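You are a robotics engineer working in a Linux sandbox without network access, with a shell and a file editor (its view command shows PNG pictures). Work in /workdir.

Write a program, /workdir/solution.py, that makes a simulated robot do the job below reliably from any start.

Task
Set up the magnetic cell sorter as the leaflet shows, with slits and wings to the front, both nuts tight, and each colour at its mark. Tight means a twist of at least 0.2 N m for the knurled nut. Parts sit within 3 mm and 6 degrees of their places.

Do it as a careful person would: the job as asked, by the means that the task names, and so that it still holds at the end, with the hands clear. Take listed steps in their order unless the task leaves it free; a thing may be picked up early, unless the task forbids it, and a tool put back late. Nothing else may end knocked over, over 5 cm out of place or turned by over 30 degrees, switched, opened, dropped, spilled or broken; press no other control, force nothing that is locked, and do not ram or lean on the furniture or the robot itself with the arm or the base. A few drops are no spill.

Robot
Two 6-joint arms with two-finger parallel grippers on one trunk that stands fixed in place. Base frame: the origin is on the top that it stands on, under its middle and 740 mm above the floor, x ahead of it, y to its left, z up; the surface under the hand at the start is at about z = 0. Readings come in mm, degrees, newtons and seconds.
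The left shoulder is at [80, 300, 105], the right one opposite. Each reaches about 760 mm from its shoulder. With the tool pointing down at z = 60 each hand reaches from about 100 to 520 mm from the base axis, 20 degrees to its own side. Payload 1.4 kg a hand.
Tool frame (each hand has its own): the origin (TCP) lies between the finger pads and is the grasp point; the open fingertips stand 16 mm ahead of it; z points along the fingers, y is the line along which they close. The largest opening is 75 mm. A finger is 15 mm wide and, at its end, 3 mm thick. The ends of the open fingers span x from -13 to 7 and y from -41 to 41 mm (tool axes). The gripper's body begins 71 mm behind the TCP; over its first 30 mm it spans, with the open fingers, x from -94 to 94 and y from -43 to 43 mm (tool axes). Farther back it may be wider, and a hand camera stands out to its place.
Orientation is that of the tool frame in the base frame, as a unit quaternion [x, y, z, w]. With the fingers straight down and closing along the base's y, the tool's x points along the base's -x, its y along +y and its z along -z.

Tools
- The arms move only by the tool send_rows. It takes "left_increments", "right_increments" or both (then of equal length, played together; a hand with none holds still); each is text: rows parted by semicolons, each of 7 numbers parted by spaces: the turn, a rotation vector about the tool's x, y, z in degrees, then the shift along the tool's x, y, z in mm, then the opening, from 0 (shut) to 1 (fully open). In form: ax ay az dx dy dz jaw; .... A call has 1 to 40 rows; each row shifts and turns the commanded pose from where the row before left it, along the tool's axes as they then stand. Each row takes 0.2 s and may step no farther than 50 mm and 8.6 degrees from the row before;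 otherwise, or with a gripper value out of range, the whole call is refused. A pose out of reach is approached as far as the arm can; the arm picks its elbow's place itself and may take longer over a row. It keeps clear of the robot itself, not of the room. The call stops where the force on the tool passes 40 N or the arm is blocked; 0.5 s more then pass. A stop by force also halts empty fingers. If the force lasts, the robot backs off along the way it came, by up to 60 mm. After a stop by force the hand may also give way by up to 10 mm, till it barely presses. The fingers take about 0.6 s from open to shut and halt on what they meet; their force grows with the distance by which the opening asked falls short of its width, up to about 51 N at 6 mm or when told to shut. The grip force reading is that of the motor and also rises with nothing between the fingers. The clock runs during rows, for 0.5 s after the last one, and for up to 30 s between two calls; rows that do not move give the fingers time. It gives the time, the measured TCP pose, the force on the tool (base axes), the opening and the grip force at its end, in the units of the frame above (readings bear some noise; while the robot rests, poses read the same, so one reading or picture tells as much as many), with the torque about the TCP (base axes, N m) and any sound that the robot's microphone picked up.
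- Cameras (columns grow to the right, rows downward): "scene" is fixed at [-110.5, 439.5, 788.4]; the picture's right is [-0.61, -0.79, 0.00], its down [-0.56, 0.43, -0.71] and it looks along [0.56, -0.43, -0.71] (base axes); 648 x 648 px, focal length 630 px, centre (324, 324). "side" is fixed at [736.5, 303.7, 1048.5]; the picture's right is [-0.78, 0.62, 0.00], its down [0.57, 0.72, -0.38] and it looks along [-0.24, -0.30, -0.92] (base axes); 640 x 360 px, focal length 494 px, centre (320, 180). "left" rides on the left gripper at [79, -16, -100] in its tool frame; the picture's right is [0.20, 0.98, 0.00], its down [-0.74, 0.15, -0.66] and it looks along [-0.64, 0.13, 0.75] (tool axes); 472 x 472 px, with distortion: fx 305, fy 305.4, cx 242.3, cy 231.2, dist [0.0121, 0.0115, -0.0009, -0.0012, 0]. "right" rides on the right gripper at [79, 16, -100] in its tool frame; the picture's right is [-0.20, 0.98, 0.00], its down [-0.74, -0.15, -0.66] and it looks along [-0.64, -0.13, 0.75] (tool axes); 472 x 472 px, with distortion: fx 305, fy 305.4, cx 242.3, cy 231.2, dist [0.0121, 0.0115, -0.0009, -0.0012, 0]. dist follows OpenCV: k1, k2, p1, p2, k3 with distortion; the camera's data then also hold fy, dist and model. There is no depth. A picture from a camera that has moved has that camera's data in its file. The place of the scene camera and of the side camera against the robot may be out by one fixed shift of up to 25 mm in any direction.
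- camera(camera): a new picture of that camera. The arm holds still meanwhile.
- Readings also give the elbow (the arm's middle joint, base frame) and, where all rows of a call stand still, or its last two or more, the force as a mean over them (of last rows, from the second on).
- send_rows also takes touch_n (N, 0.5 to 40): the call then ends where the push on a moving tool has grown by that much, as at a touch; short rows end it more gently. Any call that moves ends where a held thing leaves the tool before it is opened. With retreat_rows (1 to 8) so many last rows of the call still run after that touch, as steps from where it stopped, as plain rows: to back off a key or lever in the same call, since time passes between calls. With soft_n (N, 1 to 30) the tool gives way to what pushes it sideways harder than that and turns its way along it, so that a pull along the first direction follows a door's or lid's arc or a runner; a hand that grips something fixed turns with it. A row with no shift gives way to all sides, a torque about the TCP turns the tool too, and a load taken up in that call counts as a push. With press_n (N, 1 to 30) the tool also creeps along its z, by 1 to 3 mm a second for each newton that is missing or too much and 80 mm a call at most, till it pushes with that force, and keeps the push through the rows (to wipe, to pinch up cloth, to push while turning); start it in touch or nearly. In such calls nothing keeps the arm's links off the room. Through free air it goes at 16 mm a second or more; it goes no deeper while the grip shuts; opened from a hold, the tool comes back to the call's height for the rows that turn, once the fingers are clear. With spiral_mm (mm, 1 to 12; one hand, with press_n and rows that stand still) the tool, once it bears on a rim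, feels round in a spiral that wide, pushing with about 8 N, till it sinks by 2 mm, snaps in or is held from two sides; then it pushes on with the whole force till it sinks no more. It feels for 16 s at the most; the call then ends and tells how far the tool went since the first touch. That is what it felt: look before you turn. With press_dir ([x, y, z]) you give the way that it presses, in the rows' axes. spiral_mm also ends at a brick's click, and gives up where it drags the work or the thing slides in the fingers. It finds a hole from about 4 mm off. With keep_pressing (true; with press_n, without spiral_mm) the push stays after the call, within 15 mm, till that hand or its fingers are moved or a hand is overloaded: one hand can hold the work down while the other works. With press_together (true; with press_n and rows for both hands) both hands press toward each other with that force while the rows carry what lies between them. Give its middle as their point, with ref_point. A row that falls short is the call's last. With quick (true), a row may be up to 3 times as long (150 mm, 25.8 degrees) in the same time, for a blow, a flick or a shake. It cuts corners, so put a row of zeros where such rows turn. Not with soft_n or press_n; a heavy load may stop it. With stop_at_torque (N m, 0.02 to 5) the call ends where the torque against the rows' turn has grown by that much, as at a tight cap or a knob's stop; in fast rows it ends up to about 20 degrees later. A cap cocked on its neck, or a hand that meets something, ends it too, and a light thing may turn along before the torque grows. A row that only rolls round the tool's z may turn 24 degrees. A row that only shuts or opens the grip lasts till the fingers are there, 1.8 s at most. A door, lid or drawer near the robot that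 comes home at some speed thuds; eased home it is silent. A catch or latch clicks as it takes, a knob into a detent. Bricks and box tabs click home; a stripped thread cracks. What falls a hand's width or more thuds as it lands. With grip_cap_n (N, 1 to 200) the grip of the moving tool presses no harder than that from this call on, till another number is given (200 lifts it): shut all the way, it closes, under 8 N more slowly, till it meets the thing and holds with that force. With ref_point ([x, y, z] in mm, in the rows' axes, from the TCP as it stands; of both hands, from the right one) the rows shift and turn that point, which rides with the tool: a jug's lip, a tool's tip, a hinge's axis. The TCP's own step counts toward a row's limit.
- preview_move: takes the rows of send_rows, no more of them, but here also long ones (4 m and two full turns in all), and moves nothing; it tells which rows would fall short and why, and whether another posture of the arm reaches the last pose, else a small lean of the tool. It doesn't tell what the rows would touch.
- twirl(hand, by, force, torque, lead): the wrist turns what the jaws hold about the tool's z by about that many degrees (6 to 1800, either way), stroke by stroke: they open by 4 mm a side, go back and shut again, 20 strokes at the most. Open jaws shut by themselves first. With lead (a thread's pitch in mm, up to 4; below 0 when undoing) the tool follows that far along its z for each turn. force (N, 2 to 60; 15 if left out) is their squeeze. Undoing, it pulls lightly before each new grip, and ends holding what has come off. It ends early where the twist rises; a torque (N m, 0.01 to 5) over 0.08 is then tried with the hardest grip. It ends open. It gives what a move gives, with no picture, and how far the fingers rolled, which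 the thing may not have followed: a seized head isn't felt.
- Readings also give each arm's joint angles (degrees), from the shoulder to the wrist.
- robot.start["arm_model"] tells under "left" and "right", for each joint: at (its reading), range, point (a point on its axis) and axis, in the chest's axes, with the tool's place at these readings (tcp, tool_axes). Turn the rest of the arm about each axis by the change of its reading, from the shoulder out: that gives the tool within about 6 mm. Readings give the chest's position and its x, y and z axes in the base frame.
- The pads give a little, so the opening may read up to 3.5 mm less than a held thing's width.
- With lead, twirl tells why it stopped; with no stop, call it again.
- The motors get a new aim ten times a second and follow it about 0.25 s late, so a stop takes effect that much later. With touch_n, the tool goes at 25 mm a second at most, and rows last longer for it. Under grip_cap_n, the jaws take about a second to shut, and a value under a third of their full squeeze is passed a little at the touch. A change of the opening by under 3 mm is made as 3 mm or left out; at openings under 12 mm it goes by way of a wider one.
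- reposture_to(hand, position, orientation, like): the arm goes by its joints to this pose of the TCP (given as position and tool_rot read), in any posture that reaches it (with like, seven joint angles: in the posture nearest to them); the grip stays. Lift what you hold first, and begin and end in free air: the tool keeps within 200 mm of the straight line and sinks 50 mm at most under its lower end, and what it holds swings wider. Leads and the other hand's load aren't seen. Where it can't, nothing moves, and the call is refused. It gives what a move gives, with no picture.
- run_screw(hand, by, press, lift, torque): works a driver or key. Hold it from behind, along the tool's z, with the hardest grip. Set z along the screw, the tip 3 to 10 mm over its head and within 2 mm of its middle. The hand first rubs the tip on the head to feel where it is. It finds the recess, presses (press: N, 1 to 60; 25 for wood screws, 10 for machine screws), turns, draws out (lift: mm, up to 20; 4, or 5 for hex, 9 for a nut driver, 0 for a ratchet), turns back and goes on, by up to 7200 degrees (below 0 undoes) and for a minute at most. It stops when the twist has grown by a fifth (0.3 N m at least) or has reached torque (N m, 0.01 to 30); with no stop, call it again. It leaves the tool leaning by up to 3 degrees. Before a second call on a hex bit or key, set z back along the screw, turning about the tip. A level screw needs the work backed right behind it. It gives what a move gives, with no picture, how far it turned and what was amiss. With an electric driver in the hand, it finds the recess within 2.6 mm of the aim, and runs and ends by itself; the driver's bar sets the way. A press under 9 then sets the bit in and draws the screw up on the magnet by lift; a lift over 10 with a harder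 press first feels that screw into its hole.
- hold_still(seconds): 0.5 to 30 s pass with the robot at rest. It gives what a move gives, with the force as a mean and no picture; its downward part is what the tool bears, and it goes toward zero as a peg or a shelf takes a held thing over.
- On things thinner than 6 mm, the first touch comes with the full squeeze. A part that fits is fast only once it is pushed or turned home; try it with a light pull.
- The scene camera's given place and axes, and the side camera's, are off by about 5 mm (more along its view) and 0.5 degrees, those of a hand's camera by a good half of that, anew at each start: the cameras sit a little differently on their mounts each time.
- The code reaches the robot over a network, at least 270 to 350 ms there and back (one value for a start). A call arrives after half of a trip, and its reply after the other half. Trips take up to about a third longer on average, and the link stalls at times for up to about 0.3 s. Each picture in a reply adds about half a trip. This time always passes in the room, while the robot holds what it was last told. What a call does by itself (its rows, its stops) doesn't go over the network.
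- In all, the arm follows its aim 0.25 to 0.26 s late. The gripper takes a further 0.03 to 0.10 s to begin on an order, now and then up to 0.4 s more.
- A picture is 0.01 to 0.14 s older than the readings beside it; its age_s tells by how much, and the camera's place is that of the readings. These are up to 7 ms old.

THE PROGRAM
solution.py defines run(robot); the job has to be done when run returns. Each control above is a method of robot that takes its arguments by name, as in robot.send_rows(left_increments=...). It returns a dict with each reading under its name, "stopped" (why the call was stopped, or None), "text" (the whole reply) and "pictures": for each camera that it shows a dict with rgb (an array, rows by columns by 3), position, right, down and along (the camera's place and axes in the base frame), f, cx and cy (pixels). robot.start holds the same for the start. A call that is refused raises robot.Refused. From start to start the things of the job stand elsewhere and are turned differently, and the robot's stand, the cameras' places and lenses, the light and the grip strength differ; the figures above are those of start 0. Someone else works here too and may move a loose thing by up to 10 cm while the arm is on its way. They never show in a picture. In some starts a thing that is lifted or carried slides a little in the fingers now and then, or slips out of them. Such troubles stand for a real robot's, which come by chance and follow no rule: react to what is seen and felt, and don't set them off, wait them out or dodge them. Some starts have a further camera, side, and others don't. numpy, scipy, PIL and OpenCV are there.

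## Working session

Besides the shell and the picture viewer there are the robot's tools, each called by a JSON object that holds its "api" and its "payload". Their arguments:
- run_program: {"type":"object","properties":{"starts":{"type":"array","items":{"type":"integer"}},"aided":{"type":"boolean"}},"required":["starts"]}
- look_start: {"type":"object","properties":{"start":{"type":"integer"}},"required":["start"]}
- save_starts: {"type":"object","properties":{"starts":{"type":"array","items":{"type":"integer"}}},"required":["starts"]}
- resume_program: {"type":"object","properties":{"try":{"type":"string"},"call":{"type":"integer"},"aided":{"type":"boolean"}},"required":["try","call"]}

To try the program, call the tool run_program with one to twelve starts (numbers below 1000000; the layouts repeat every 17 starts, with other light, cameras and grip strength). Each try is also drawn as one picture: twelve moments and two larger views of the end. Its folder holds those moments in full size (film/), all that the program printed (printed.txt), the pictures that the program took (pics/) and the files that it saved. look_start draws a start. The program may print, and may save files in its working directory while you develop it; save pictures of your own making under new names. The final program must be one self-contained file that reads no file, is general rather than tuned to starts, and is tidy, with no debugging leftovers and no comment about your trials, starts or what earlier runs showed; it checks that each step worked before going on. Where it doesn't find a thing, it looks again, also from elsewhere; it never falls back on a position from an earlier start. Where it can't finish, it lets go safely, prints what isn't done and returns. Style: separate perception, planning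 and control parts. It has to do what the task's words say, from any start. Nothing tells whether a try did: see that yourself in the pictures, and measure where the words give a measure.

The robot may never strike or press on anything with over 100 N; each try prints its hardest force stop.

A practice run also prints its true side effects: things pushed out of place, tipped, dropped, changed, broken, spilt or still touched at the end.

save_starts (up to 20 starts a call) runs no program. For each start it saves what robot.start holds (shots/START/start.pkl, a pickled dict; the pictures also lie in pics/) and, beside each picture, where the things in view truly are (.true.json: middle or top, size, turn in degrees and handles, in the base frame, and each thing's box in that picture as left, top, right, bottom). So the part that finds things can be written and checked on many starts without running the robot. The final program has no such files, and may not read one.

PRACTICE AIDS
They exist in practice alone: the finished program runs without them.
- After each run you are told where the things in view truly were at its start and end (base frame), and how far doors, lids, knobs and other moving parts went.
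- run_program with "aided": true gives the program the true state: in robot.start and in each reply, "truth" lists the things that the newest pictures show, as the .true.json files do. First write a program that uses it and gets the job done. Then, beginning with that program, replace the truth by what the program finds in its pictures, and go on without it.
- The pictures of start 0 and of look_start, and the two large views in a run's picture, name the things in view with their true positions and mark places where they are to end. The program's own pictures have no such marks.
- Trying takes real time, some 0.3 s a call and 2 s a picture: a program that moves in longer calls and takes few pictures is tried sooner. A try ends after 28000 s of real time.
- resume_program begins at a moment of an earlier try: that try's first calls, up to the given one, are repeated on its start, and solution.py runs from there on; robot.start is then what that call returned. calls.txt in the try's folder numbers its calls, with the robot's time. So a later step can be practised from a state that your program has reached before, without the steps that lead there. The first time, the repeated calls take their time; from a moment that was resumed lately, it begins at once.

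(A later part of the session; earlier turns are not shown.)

```bash
cd /workdir; cat src/o_handle.py
```

```text
# ------------------------------------------------------- control: handling parts

class Handler:
    """Picks parts up, lays them down, lowers them into their seats, and slides things along the table."""

    IN_HAND, SLID = (0.9, 0.3, 0.9, 0.4, 1.5, 0.4), (1.0, 0.2, 1.0, 0.3, 4.0, 0.3)
    OFFSETS = (0.0, 0.0, 1.5, -1.5, 1.3j, -1.3j)
    NO_FORCE, FINGERTIP = (np.zeros(3), np.zeros(3)), np.array([0.0, 0.0, 15.0])

    def __init__(self, scout):
        self.scout, self.mover, self.drive, self.world = scout, scout.mover, scout.drive, scout.world
        self.touched = self.attempt = None

    def blame(self):
        """Keep in mind that the last pose at which a hand went to work has not served."""
        if self.attempt is not None:
            arm, tool = self.attempt
            arm.mishaps, self.attempt = np.concatenate([arm.mishaps, tool[None]]), None

    def expect(self, hand, thing):
        """Look at a thing that the hand is about to touch."""
        self.touched = thing
        thing.loosen(SEATED if thing.parent else resting(0.5, 0.3))
        witness = thing.lineage()[0] if thing.kind == "column" else thing
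        if self.scout.look(hand).verdict.get(witness) is False:
            raise Missed(witness)

    def shut(self, hand, width, force):
        """Shut the fingers on something of this width."""
        for _ in range(3):
            found = self.drive.jaws(hand, 0.0, force)
            if found < width + 1.0:
                break
        if not -4.5 < found - width < 3.0:
            raise Trouble(f"the fingers met {found:.0f} mm in place of {width:.0f} mm")

    def grasp(self, hand, thing, grip, width, force, then=(), start=backed, spare=SPARE):
        """Look at a thing from close by, and grip it; `then` are the tool poses that will follow."""
        self.drive.opening[hand] = width + spare
        tool = thing.pose() @ grip
        self.attempt = self.world.arms[hand], tool
        self.mover.approach(hand, [start(tool, Planner.HOVER), tool, *then])
        self.expect(hand, thing)
        tool = thing.pose() @ grip
        self.mover.line(hand, [start(tool, 15.0), tool])
        self.drive.settle(hand, tool, tries=3)
        if np.linalg.norm(self.drive.miss(hand, tool)[:3]) > 5.0:
            raise Trouble("the hand has met something on its way to the grip")
        self.shut(hand, width, force)

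    def pick(self, hand, thing, grip):
        """Grip a part and lift it free; the fingers have set it straight between them."""
        arm, handling, lift = self.world.arms[hand], HANDLING[thing.kind], lift_for(thing)
        self.grasp(hand, thing, grip, handling.width, handling.force, [shifted(thing.pose() @ grip, lift * UP)])
        thing.origin = thing.parent, thing.local
        thing.hand_to(arm)
        L, point = thing.local, apply(inv(thing.local), (0.0, 0.0, 5.0))
        point *= (0, 0, 1) if thing.small else (1, 0, 1)
        axis = L[:3, 2] if thing.small else L[:3, 1]
        R = from_rotvec(np.degrees(np.cross(axis, unit(axis * ((1, 0, 1) if thing.small else (0, 1, 0)))))) @ L[:3, :3]
        if thing.kind == "column":
            R = R @ axis_rot(2, np.angle(planar(R[1]), deg=True) % COLUMN_FACET - COLUMN_FACET / 2)
        thing.put(arm, pose(R, apply(L, point) * (1, 0, 1) - R @ point), self.IN_HAND)
        thing.seated, arm.load = False, handling.mass
        self.drive.force[hand] = 9.81 * handling.mass * UP, apply(thing.local, thing.shape.ball()[0])
        self.drive.relax(hand)
        self.mover.line(hand, [shifted(arm.pose(), lift * UP)])

    def remeasure(self, hand, thing, views):
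        """Allow that a held part has slid, most likely down or round the grip; where no view shows it so, it has not."""
        belief, back, up = self.world.belief, adjoint(inv(thing.local)), self.world.arms[hand].pose()[2, :3]
        slid, before = np.diag(np.square(self.SLID)), belief.P.copy()
        slid[:3, :3] += np.outer(3.0 * up, 3.0 * up)
        belief.widen(thing.block, back @ slid @ back.T)
        with self.world.meanwhile():
            seen = [self.world.observe(view, [thing])[thing] for view in views]
        if not any(seen):
            belief.P = before

    def inspect(self, hand, thing, support=None):
        """Measure how a part lies in the fingers, and where its support is."""
        view = self.scout.look(hand)
        if not view.verdict.get(thing):
            self.remeasure(hand, thing, [view])
        for link in support.lineage()[:1] if support else ():
            if view.verdict.get(link) is False:
                raise Missed(link)
        return view

    def second_opinion(self, hand, thing, view):
        """Have the other hand's camera look from the side at the held part and what lies under it."""
        foot = thing.pose()[:3, 3]
        sides = list(self.scout.round_about(foot, 200.0, 1, thing.shape.ball()[1], [unit(foot - view.T[:3, 3])]))
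        self.remeasure(hand, thing, sides + [view])
        if sides:
            self.mover.rest(other_than(hand))

    def unload(self, hand):
        self.drive.force[hand], self.world.arms[hand].load = self.NO_FORCE, 0.0
        self.drive.relax(hand)

    def release(self, hand, thing, support, local, sigma):
        """Let go of a part that rests at a pose on a support, back off and look at it."""
        self.unload(hand)
        thing.put(support, local, sigma)
        self.drive.jaws(hand, HANDLING[thing.kind].width + 10.0)
        self.mover.check(hand, self.mover.withdraw(hand, [thing]))
        return self.scout.look(hand)

    def lay(self, hand, thing, place):
        """Set the held part down on the table."""
        def tool(z):
            return shifted(place, z * UP) @ inv(thing.local)

        self.mover.approach(hand, [tool(Planner.LIFT), tool(0.0)])
        self.inspect(hand, thing)
        self.mover.line(hand, [tool(5.0)])
        self.drive.settle(hand, tool(5.0), thing.local[:3, 3], across=3.0, tries=3)
        self.mover.line(hand, [tool(-2.0)], Driver.CREEP)
        rest = shifted(place, (thing.pose() - place)[:3, 3] * (1, 1, 0))
        view = self.release(hand, thing, None, rest, resting(2.5, 2.0) if place[2, 2] > 0.7 else (3, 3, 0.5, 2, 2, 5))
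        if not self.scout.confirm(thing, view):
            raise Missed(thing)

    def lower(self, hand, thing, place, depth):
        """Aim the held part just over the mouth of its place and lower it; gives whether it has come to rest there."""
        handling, above, corners = HANDLING[thing.kind], depth + 3.5, thing.shape.corners
        for z in (above, *np.arange(above - 9.0, 2.0, -10.0), -handling.push):
            tool = shifted(place, z * UP) @ inv(thing.local)
            self.mover.line(hand, [tool], Driver.SLOW if z == above else 3.0 if z > above - 12.0 else 6.0)
            if z == above:
                self.drive.settle(hand, tool, thing.local[:3, 3], handling.across, 1.2, handling.turn, 8)
            height = (apply(thing.pose(), corners) - apply(place, corners))[:, 2].max()
            if z < above and height > max(z, 0.3) + 3.5:
                return False
        return height > -4.2

    def aims(self, hand, thing, support, seat, rise):
        """Poses at which to try the held part, each after a fresh look from above the seat."""
        arm = self.world.arms[hand]
        for attempt, offset in enumerate(self.OFFSETS):
            hover = shifted(support.pose() @ seat, rise * UP) @ inv(thing.local)
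            if attempt == 0:
                self.attempt = arm, shifted(hover, -rise * UP)
                self.mover.approach(hand, [hover, shifted(hover, -rise * UP)])
            else:
                self.mover.line(hand, [shifted(arm.pose(), (hover - arm.pose())[2, 3] * UP), hover])
                thing.loosen(0.5 * np.array(self.IN_HAND))
            self.drive.settle(hand, hover, across=3.0, height=3.0, tries=2)
            view = self.inspect(hand, thing, support)
            if attempt == 1:
                self.second_opinion(hand, thing, view)
            ahead = planar(np.cross(UP, hover[:3, 1]))
            yield shifted(support.pose() @ seat, spatial(offset * ahead))

    def insert(self, hand, thing, support, seat, turn, depth):
        """Put the held part, turned by one of its symmetries, into a seat; gives a view of it there, or None."""
        for place in self.aims(hand, thing, support, seat @ turn, depth + 12.0):
            if self.lower(hand, thing, place, depth):
                return self.release(hand, thing, support, seat, SEATED)
        self.mover.line(hand, [shifted(self.world.arms[hand].pose(), (depth + 12.0) * UP)])
        return None

    def put_down(self, hand, thing, support, local):
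        """Put the held part on the table or into a holder."""
        if support is None:
            return self.lay(hand, thing, local)
        depth = apply(inv(local), support.shape.corners)[:, 2].max()
        if self.insert(hand, thing, support, local, np.eye(4), depth) is None:
            raise Trouble(f"the {thing.name} does not go into its holder")

    def drag(self, hand, tools):
        """Take the hand, and what it has hold of, along the table, making up for how far it trails."""
        self.mover.line(hand, tools[1:], 10.0)
        for _ in range(3):
            rest = self.drive.miss(hand, tools[-1])[:3] * (1, 1, 0)
            if np.linalg.norm(rest) > 6.0:
                aim = self.drive.aim[hand]
                self.mover.check(hand, self.drive.send(hand, [shifted(aim, s * rest) for s in (0.25, 0.5, 0.75, 1.0)]))

    def tow(self, tow):
        """Pull the stand along by a post."""
        hand, stand, arm = tow.hand, self.world.stand, self.world.arms[tow.hand]
        grips = inv(tow.track[0]) @ tow.tools
        self.grasp(hand, stand, grips[0], 14.0, 200.0, tow.tools, lambda T, distance: T @ pose(p=(0, 0, -distance)), 26.0)
        track = stand.pose() @ inv(tow.track[0]) @ tow.track
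        try:
            self.drag(hand, stand.pose() @ grips)
        finally:
            self.unload(hand)
            posts = carry(track, spatial(np.array([tow.post])))[:, 0]
            k = np.linalg.norm((posts - arm.pose()[:3, 3])[:, :2], axis=1).argmin()
            stand.put(None, shifted(track[k], (arm.pose()[:3, 3] - posts[k]) * (1, 1, 0)), resting(12.0, 7.0))
        self.drive.jaws(hand, 45.0)
        self.mover.line(hand, [arm.pose() @ pose(p=(0, 0, -Planner.HOVER))])

    def lay_fingers_on(self, hand, thing, pull):
        """Bring the shut fingers down over a part and press on it; gives the poses of the pull as it now must go."""
        drive, arm = self.drive, self.world.arms[hand]
        drive.opening[hand], self.attempt = 0.0, (arm, pull.tools[0])
        self.mover.approach(hand, [shifted(pull.tools[0], Raker.HOVER * UP), *pull.tools])
        self.expect(hand, thing)
        moved = (thing.pose() - pull.track[0])[:3, 3] * (1, 1, 0)
        tools = next((T for T in (shifted(pull.tools, share * moved) for share in (1.0, 0.5))
                      if arm.kin.room(drive.joints(hand, T[0]) + arm.kin.STRETCH) > 0.0), pull.tools)
        self.mover.line(hand, [shifted(tools[0], 5.0 * UP)])
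        drive.settle(hand, shifted(tools[0], 5.0 * UP), self.FINGERTIP, 2.0, 4.0, 3.0, 3)
        self.mover.line(hand, [shifted(tools[0], -5.0 * UP)], Driver.CREEP)
        push = 2.0 + 14.0 * HANDLING[thing.kind].mass
        drive.force[hand], arm.load = (-push * UP, self.FINGERTIP), -push / 9.81
        drive.relax(hand)
        drive.force[hand] = push * (0.5 * unit((tools[1] - tools[0])[:3, 3]) - UP), self.FINGERTIP
        return tools

    def scrape(self, hand, thing, pull):
        """Draw a part along under the shut fingers, step by step, for as long as it follows them."""
        tools, arm = self.lay_fingers_on(hand, thing, pull), self.world.arms[hand]
        ahead = 12.0 * unit((tools[1] - tools[0])[:3, 3]) - 8.0 * UP
        for tool, move in zip(tools[1:], pull.track[1:] @ inv(pull.track[:-1])):
            self.mover.line(hand, [tool], 7.0)
            before = thing.pose()
            thing.put(None, move @ before, resting(4.0, 4.0))
            if self.scout.look(hand).verdict.get(thing) is False:
                thing.put(None, before, resting(8.0, 5.0))
                break
            if thing.shape.distance(apply(inv(thing.pose()), apply(arm.pose(), self.FINGERTIP) + ahead)) > 3.0:
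                break
        self.unload(hand)

    def rake(self, thing, pull):
        """Draw a far part nearer along the table."""
        hand, handling = pull.hand, HANDLING[thing.kind]
        if pull.gripped:
            grips = inv(pull.track[0]) @ pull.tools
            self.grasp(hand, thing, grips[0], handling.width, handling.force, pull.tools)
            self.drag(hand, thing.pose() @ grips)
            self.unload(hand)
            self.drive.jaws(hand, handling.width + 14.0)
            thing.put(None, pull.track[-1], resting(12.0, 7.0))
        else:
            self.scrape(hand, thing, pull)
            thing.loosen(resting(3.0, 2.0))
        self.mover.line(hand, [shifted(self.world.arms[hand].pose(), 45.0 * UP)])


class Tightener:
    """Starts the nuts on their posts, runs them down stroke by stroke and tightens them."""

    PITCH, HOME, TORQUE, LEAST_TORQUE = 1.25, POST_SHOULDER + BAR_TOP, 0.55, 0.36

    def __init__(self, handler):
        self.handler, self.scout, self.mover = handler, handler.scout, handler.mover
        self.drive, self.world = handler.drive, handler.world

    def swing(self, hand, place, grip, first, last, pace=Driver.FAST):
        headings = np.linspace(first, last, 2 + int(abs(last - first) / 11.0))[1:]
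        self.mover.line(hand, turned_about(place, grip, headings), pace)

    def start(self, hand, nut, seat):
        """Set the held nut on its post and turn it, under a light push, till it has sunk onto the thread.

        Gives a view of it there, or None.
        """
        world, drive, arm = self.world, self.drive, self.world.arms[hand]
        top = apply(world.stand.pose(), seat[:3, 3])
        first, last = longest_stroke(arm, top, inv(nut.local), Room(world, [world.bar]))
        if first == last:
            return None
        turned = inv(world.stand.pose()) @ turned_about(top, inv(nut.local), first) @ nut.local
        for place in self.handler.aims(hand, nut, world.stand, turned, rise_for("nut")):
            grip, point, top = inv(nut.local), nut.local[:3, 3], place[:3, 3]
            over = turned_about(top + (POST_TOP + 3.0 - NUT_START) * UP, grip, first)
            self.mover.line(hand, [over])
            drive.settle(hand, over, point, 0.5, 1.2, 1.0, 8)
            self.mover.line(hand, [turned_about(top - UP, grip, first)], 3.0)
            carrying, drive.force[hand] = drive.force[hand], (-2.0 * UP, point)
            for ends in ((first, last), (last, first), (first, last)):
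                self.swing(hand, top - UP, grip, *ends, 30.0)
                if ends[1] == last and nut.pose()[2, 3] < top[2] + 2.1:
                    return self.handler.release(hand, nut, world.stand, seat, (0.2, 0.2, 1.0, 0.5, 0.5, 0.1))
            drive.force[hand] = carrying
        self.mover.line(hand, [shifted(arm.pose(), rise_for("nut") * UP)])
        return None

    def torque(self, hand):
        return self.drive.reply[hand + "_torque"][2]

    def wrench(self, hand, place, grip, first, last):
        """Turn in small steps till the twist is high enough; gives whether it has become so."""
        torques, heading = [0.0], first
        while heading > last + 3.0:
            heading = max(heading - (7.0 if torques[-1] > 0.18 else 16.0), last)
            self.mover.line(hand, [turned_about(place, grip, heading)], 20.0)
            torques.append(self.torque(hand))
            if np.mean(torques[-2:]) > self.TORQUE or (len(torques) > 6 and min(torques[-6:]) > self.LEAST_TORQUE):
                return True
        return False

    def tighten(self, nut, seat):
        """Run a started nut down and tighten it."""
        world, drive, width = self.world, self.drive, HANDLING["nut"].width
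        hand, grip, first, last = best_stroke(world, nut)
        point, heights, tight = inv(grip)[:3, 3], [], False
        per_turn = int(np.ceil(360.0 / max(first - last, 10.0)))
        drive.opening[hand] = width + 12.0
        stroke = turned_about(nut.pose()[:3, 3], grip, np.linspace(first, last, 5))
        self.mover.approach(hand, [shifted(stroke[0], rise_for("nut") * UP), *stroke])
        self.handler.expect(hand, nut)
        while not tight and len(heights) < 10 * per_turn:
            place = apply(world.stand.pose(), (*seat[:2, 3], max(nut.local[2, 3], self.HOME)))
            if heights:
                self.swing(hand, place, grip, last, first)
            else:
                self.mover.line(hand, [turned_about(place, grip, first)])
            drive.settle(hand, turned_about(place, grip, first), point, 1.0, 1.2, 2.0, 4)
            heights.append(nut.local[2, 3])
            snug = heights[-1] < self.HOME + 0.5 or (len(heights) > per_turn and heights[-1 - per_turn] - heights[-1] < 0.35)
            self.handler.shut(hand, width, 200.0 if snug else 20.0)
            drive.force[hand] = -(1.5 if heights[-1] > NUT_START - 1.5 else 0.0) * UP, point
            if snug:
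                tight = self.wrench(hand, place, grip, first, last)
            else:
                self.swing(hand, place - 0.4 * UP, grip, first, last)
            self.handler.unload(hand)
            drive.jaws(hand, width + 12.0)
            nut.loosen((0, 0, 0.6, 0, 0, 0))
            self.scout.look(hand)
        self.mover.check(hand, self.mover.withdraw(hand, [nut]))
        if not tight or nut.local[2, 3] > self.HOME + 2.5:
            raise Trouble("the nut does not run down")
```

```bash
cd /workdir; cat src/n_move.py src/m_drive.py
```

```text
class Mover:
    """Takes the arms through free room, keeps them out of each other's way, and notices what goes amiss."""

    def __init__(self, drive):
        self.drive, self.world, self.busy = drive, drive.world, None

    def cargo(self, hand):
        thing = self.world.held_by(hand)
        return None if thing is None else apply(thing.local, thing.shape.skin(12.0))

    def emptied(self, hand):
        """Whether the fingers have lost what they held."""
        thing = self.world.held_by(hand)
        return thing is not None and self.world.arms[hand].width < 0.5 * HANDLING[thing.kind].width

    def check(self, hand, stop=None):
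        if stop:
            raise Trouble(stop)
        if self.emptied(hand):
            raise Trouble("the part has left the fingers")

    def line(self, hand, poses, pace=Driver.SLOW):
        self.check(hand, self.drive.line(hand, poses, pace))

    def travel(self, hand, q):
        """Go to true joint angles if there is a way."""
        drive, arm = self.drive, self.world.arms[hand]
        self.busy = hand
        if drive.lost[hand]:
            drive.resync(hand)
        router = Router(Room(self.world), hand, max(arm.width, drive.opening[hand]), self.cargo(hand))
        way = router.find(arm.true_joints(), q)
        if way is not None:
            self.check(hand, drive.follow(hand, way))
            drive.learn_sag(hand)
        return way is not None

    def wait(self, hand, theirs, distance=100.0):
        """Have an arm wait at least this far from some postures of the other one, if it can."""
        arm = self.world.arms[hand]
        here = arm.true_joints()
        if np.abs(RESTS - here).max(1).min() < 4.0 and apart(self.world, other_than(hand), theirs, here) > distance:
            return True
        for q in waiting_postures(self.world, Room(self.world), hand, theirs, self.cargo(hand)):
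            if np.abs(q - here).max() < 4.0 or self.travel(hand, q):
                return True
        return False

    def rest(self, hand):
        return self.wait(hand, self.world.arms[other_than(hand)].true_joints()[None], 0.0)

    def go(self, hand, q, then=()):
        """Go to true joint angles, with the other arm clear of these and of the tool poses that follow."""
        arm = self.world.arms[hand]
        if arm.kin.room(q + arm.kin.STRETCH) < -1.0:
            raise Trouble("the place is out of reach")
        postures = np.array([*np.linspace(arm.true_joints(), q, 5), *(self.drive.joints(hand, T) for T in then)])
        if not self.wait(other_than(hand), postures):
            self.rest(hand)
            self.wait(other_than(hand), postures)
        if not self.travel(hand, q) and not (self.wait(other_than(hand), postures, 150.0) and self.travel(hand, q)):
            raise Trouble("there is no free way")

    def approach(self, hand, poses):
        """Go to the first of the tool poses that a piece of work needs."""
        self.go(hand, self.drive.joints(hand, poses[0]), poses[1:])

    def withdraw(self, hand, without=()):
        """Back the hand off in the direction with the most room."""
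        arm, T = self.world.arms[hand], self.world.arms[hand].pose()
        ends = [backed(T, 55.0), shifted(T, 50.0 * UP), T @ pose(p=(0, 0, -55.0)), backed(T, 35.0), shifted(T, 30.0 * UP),
                T @ pose(p=(0, 0, -30.0))]
        q = self.drive.joints(hand, np.array([[blend(T, end, s) for s in (0.3, 0.6, 1.0)] for end in ends]))
        gap = Room(self.world, without).clearance(hand, q, arm.width, self.cargo(hand))
        merit = np.minimum(gap, 3.0 * arm.kin.room(q + arm.kin.STRETCH)).sum(1) - (0, 1, 2, 8, 8, 9)
        return self.drive.line(hand, [ends[merit.argmax()]])


class Scout:
    """Takes pictures, from where they are needed, and finds things again that are not where they were."""

    def __init__(self, mover):
        self.mover, self.drive, self.world = mover, mover.drive, mover.world
        self.finder = Finder(self.world)
        self.fixed = [name for name in self.world.cameras if name not in HANDS]
        self.sweeps = {hand: SWEEP[SWEEP[:, 0] > arm.q[0] - 35.0] for hand, arm in self.world.arms.items()}

    def survey(self):
        """Raise both arms and sweep their cameras over the table."""
        world, drive = self.world, self.drive
        views, homes = [world.view(name, data) for name, data in drive.reply.get("pictures", {}).items()], {}
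        for hand, arm in world.arms.items():
            homes[hand] = RESTS[np.abs(RESTS - (arm.q[0], -15, 80, 85, 90, 0)).sum(1).argmin()]
            self.mover.check(hand, drive.follow(hand, [arm.true_joints() - (0, np.clip(arm.q[1] + 15.0, 0, 25), 0, 0, 0, 0), homes[hand]]))
            drive.resync(hand)
        views += [drive.picture(name) for name in self.fixed]
        for hand in HANDS:
            for q in self.sweeps[hand]:
                self.mover.check(hand, drive.follow(hand, [q]))
                drive.learn_sag(hand)
                views.append(drive.picture(hand))
            self.mover.check(hand, drive.follow(hand, [homes[hand]]))
        with world.meanwhile():
            self.finder.build(views)
        return views

    def look(self, camera):
        """Take a picture and check all things against it."""
        view = self.drive.picture(camera)
        self.world.recall(view)
        self.world.sight_fingers(view)
        view.verdict = self.world.observe(view, self.world.things)
        for thing, seen in view.verdict.items():
            if seen or (seen is False and (camera in HANDS or not thing.small)):
                thing.misses = 0 if seen else thing.misses + 1
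        return view

    def round_about(self, point, distance, count, beside=15.0, used=()):
        """Views of a point from the cameras of the empty hands, each from a new direction."""
        used = list(used)
        for _ in range(count):
            room = Room(self.world)
            options = [(vantage(self.world, room, hand, point, distance, used, beside), hand)
                       for hand in HANDS if self.world.held_by(hand) is None]
            options = [(*option, hand) for option, hand in options if option]
            if options:
                _, q, direction, hand = min(options, key=lambda option: option[0])
                used.append(direction)
                yield from self.look_from(hand, q)

    def look_from(self, hand, q):
        self.drive.opening[hand] = 75.0
        idle = other_than(hand)
        if self.world.held_by(idle) is None:
            self.mover.wait(idle, np.linspace(self.world.arms[hand].true_joints(), q, 5))
        if Room(self.world).clearance(hand, q, 75.0) > 10.0 and self.mover.travel(hand, q):
            yield self.look(hand)

    def tour(self, point):
        """Batches of views: round a point first, then of the whole table."""
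        if point is not None:
            yield [self.look(name) for name in self.fixed] + list(self.round_about(point, 230.0, 2))
            yield list(self.round_about(point, 170.0, 3))
        for hand in HANDS:
            if self.world.held_by(hand) is None:
                views = [view for q in self.sweeps[hand] for view in self.look_from(hand, q)]
                self.mover.rest(hand)
                yield views + [self.look(name) for name in self.fixed]
        spots = np.mgrid[120:760:160, -640:560:160, 20:21].reshape(3, -1).T.astype(float)
        spots = spots[self.world.inland(spots) > -60.0]
        for first in range(0, len(spots), 4):
            yield [view for spot in spots[first:first + 4] for view in self.round_about(spot, 260.0, 1)]

    def confirm(self, thing, view=None):
        """Whether a thing is where it is believed to be; where the views do not tell, it is taken to be."""
        votes = [] if view is None else [view.verdict.get(thing)]
        views = self.round_about(thing.middle(), 150.0 if thing.small else 220.0, 4, thing.shape.ball()[1])
        while votes.count(True) <= votes.count(False) < 3:
            view = next(views, None)
            if view is None:
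                break
            votes.append(view.verdict.get(thing))
        return votes.count(True) >= votes.count(False)

    def locate(self, thing, near=None, guesses=()):
        """Find a thing: where it is believed to be, at guessed (support, pose) pairs, round there, and else anywhere."""
        views, finder = [], self.finder
        for batch in self.tour(thing.middle() if thing.known else near):
            views += batch
            with self.world.meanwhile():
                for support in thing.lineage()[:-1]:
                    if finder.votes(support, views) < 0:
                        finder.seek(support, views)
                loose = thing.known and thing.small and thing.parent is None
                if (loose and finder.seek(thing, views)) or finder.recognise(thing, views, guesses) or (not loose and finder.seek(thing, views)):
                    thing.misses = 0
                    return True
        return False


# ------------------------------------------------------------------ control

class Trouble(Exception):
    """A step did not go as planned."""


class Missed(Trouble):
    """A thing is not where it was believed to be."""

    def __init__(self, thing):
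        super().__init__(f"the {thing.name} is not where it was expected")
        self.thing = thing


class Driver:
    """Moves the arms to true poses, against their friction, and keeps the world model in step."""

    BAND, BAND_BY_WEIGHT = np.array([0.25, 0.25, 0.5, 0.52, 0.48, 0.4]), np.array([0.0, 0.07, 0.0, 0.0, 0.0, 0.0])
    JERK = np.array([0.12, 0.17, 0.24, 0.18, 0.18, 0.18])
    STIFFNESS = np.radians([80.0, 80.0, 80.0, 5.0, 5.0, 5.0])
    SUBSETS = (np.arange(1, 64)[:, None] >> np.arange(6) & 1).astype(bool)
    FAST, SLOW, CREEP = 42.0, 12.0, 4.0
    STRETCHED = 45.0

    def __init__(self, robot, world):
        self.robot, self.world, self.reply = robot, world, robot.start
        self.aim = {hand: read_pose(robot.start, hand) for hand in HANDS}
        self.lost = {hand: False for hand in HANDS}
        self.opening = {hand: robot.start[hand + "_gripper_width"] for hand in HANDS}
        self.sag = {hand: np.zeros(6) for hand in HANDS}
        self.force = {hand: (np.zeros(3), np.zeros(3)) for hand in HANDS}

    def lead(self, hand, q):
        """How far the aim must lead the joints for the hand to exert its force at its point of the tool."""
        force, point = self.force[hand]
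        at, along, T = self.world.arms[hand].kin.axes(q)
        return self.sag[hand] + np.cross(along, apply(T, point) - at) @ force / 1000.0 / self.STIFFNESS

    def band(self, hand, q):
        """How far friction holds each joint back from its aim."""
        return self.BAND + self.BAND_BY_WEIGHT * np.abs(self.world.arms[hand].kin.gravity(q))

    def joints(self, hand, T):
        """The true joint angles for a true pose of the tool."""
        arm = self.world.arms[hand]
        return arm.kin.inverse(inv(arm.foot) @ T)[0]

    def note(self, reply, hand=None, path=()):
        self.reply = reply
        for name, arm in self.world.arms.items():
            q = arm.kin.inverse(read_pose(reply, name))[0]
            arm.moved(q, arm.side_after((list(path[:-2]) if name == hand else []) + [q]))
            arm.width = reply[name + "_gripper_width"]

    def picture(self, camera):
        """A view from a camera; that of a hand is taken again till the hand has come to rest."""
        eye, calm = self.world.cameras[camera], 0
        for _ in range(4):
            before, view = eye.camera()[0], self.world.view(camera, self.robot.camera(camera=camera)["pictures"][camera])
            calm = calm + 1 if np.abs(untwist(inv(before) @ view.T) * (1, 1, 1, 3, 3, 3)).max() < 2.0 else 0
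            if calm > (camera in HANDS and eye.q[2] < 36.0):
                break
        return view

    def send(self, hand, aims, path=(), **options):
        """Send commanded poses as rows; gives None, or why the call ended early."""
        rows, before = [], self.aim[hand]
        for aim in aims:
            step = untwist(inv(before) @ aim)
            parts = int(max(np.linalg.norm(step[:3]) / 49.0, np.linalg.norm(step[3:]) / 8.5)) + 1
            for k in range(parts):
                to = blend(before, aim, 1.0 / (parts - k))
                step, before = untwist(inv(before) @ to), to
                rows.append(" ".join("%.3f" % v for v in (*step[3:], *step[:3], min(self.opening[hand] / 75.0, 1.0))))
        for first in range(0, len(rows), 40):
            reply = self.robot.send_rows(**{hand + "_increments": ";".join(rows[first:first + 40])}, **options)
            why = reply["stopped"] or ("out of reach" if "out of reach" in reply["text"] else None)
            if why:
                self.note(reply)
                self.aim[hand], self.lost[hand] = read_pose(reply, hand), True
                return why
        self.note(reply, hand, path)
        self.aim[hand] = before
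        return None

    def resync(self, hand):
        """Make the commanded pose known again, with the hand in free air."""
        T = read_pose(self.reply, hand)
        self.note(self.robot.reposture_to(hand=hand, position=T[:3, 3].tolist(),
                                          orientation=Rot.from_matrix(T[:3, :3]).as_quat().tolist()))
        self.aim[hand], self.lost[hand] = T, False

    def follow(self, hand, corners, pace=FAST, **options):
        """Go through true joint angles, easing in and out; `pace` is the longest row in mm."""
        arm = self.world.arms[hand]
        corners = np.vstack([arm.true_joints(), corners])
        fine = np.vstack([np.linspace(a, b, 12, endpoint=False) for a, b in zip(corners, corners[1:])] + [corners[-1]])
        T = arm.kin.forward(fine)
        turns = np.degrees(np.linalg.norm(np.diff(T[:, :3, :3], axis=0), axis=(1, 2))) / np.sqrt(2)
        run = np.append(0, np.cumsum(np.maximum(np.linalg.norm(np.diff(T[:, :3, 3], axis=0), axis=1), 5.5 * turns) + 1e-6))
        count = int(run[-1] / pace + 2.4)
        speed = np.minimum(1.0, 0.3 + 0.35 * np.minimum(np.arange(count), np.arange(count)[::-1]))
        marks = run[-1] * np.cumsum(speed) / speed.sum()
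        path = [arm.reading_for(q) for q in np.stack([np.interp(marks, run, column) for column in fine.T], 1)]
        aims, side, before = [], np.zeros(6), arm.q
        for q in path:
            side, before = np.clip(side + (q - before) / 0.2, -1, 1), q
            aims.append(q + self.band(hand, q) * side + self.lead(hand, q))
        aims.insert(0, arm.q + 0.7 * self.band(hand, arm.q) * np.clip((path[0] - arm.q) / 0.2, -1, 1) + self.lead(hand, arm.q))
        aims += aims[-1:] * (4 if path[-1][2] < self.STRETCHED else 0)
        why = self.send(hand, arm.kin.forward(np.array(aims)), path, **options)
        self.short = path[-1] - arm.q
        return why

    def line(self, hand, poses, pace=SLOW, **options):
        """Go along straight lines through true poses of the tool."""
        poses = [self.world.arms[hand].pose()] + list(poses)
        steps = [blend(A, B, s) for A, B in zip(poses, poses[1:])
                 for s in np.linspace(0, 1, 2 + int(np.abs(untwist(inv(A) @ B) * (1, 1, 1, 4, 4, 4)).max() / 10))[1:]]
        return self.follow(hand, self.joints(hand, np.array(steps)), pace, **options)

    def learn_sag(self, hand):
        """After a move through free air, what is left of the way shows a steady pull on the joints."""
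        if self.world.arms[hand].q[2] > self.STRETCHED:
            self.sag[hand] += 0.3 * np.clip(self.short, -1.0, 1.0) + self.short - np.clip(self.short, -0.8, 0.8)

    def miss(self, hand, T, point=(0.0, 0.0, 0.0)):
        """The shift of a point of the tool and the turn, in base axes, that remain to reach a pose."""
        now = self.world.arms[hand].pose()
        return np.concatenate([apply(T, point) - apply(now, point), rotvec(T[:3, :3] @ now[:3, :3].T)])

    def settle(self, hand, T, point=(0.0, 0.0, 0.0), across=1.0, height=1.5, turn=1.2, tries=6):
        """Nudge as few joints as will do until a point of the tool is within these bounds of its place."""
        arm, scale = self.world.arms[hand], 1.0 / np.array([across, across, height, turn, turn, turn])
        urge = np.zeros(6)
        for attempt in range(tries + 1):
            miss = self.miss(hand, T, point) * scale
            if max(np.hypot(*miss[:2]), abs(miss[2]), np.linalg.norm(miss[3:])) < 1:
                return True
            if attempt == tries:
                return False
            at, along, now = arm.kin.axes(arm.true_joints())
            J = np.vstack([np.radians(np.cross(along, apply(now, point) - at)).T, along.T]) * scale[:, None]
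            best = (np.inf, None)
            for chosen in self.SUBSETS:
                step = np.zeros(6)
                step[chosen] = np.linalg.solve(J[:, chosen].T @ J[:, chosen] + 0.05 * np.eye(chosen.sum()), J[:, chosen].T @ miss)
                cost = ((miss - J @ step) ** 2).sum() + ((J * self.JERK)[:, chosen] ** 2).sum()
                best = min(best, (cost, step), key=lambda r: r[0])
            way, before = np.sign(best[1]), arm.q
            step = best[1] - arm.terms[3] * (way - arm.side) * np.abs(way)
            urge = np.where(urge * way > 0, urge, 0.0)
            aim = before + step + way * self.band(hand, before) + urge + self.lead(hand, before)
            if self.send(hand, [arm.kin.forward(aim)] * (3 if before[2] < self.STRETCHED else 1)):
                return False
            stuck = np.abs(arm.q - before) < 0.07
            if before[2] > self.STRETCHED:
                self.sag[hand] += 0.2 * np.clip(before + step + urge - arm.q, -2, 2) * ~stuck
            urge = np.where(stuck, 1.4 * urge + 0.16 * way, 0.0)

    def relax(self, hand):
        """Take the aim back to where the hand is, so that it presses on nothing."""
        arm = self.world.arms[hand]
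        return self.send(hand, [arm.kin.forward(arm.q + self.lead(hand, arm.q))])

    def jaws(self, hand, opening, force=None):
        """Open or shut the fingers; gives their opening afterwards."""
        self.opening[hand] = opening
        options = {} if force is None else {"grip_cap_n": force}
        self.send(hand, [self.aim[hand]], **options)
        return self.world.arms[hand].width
```

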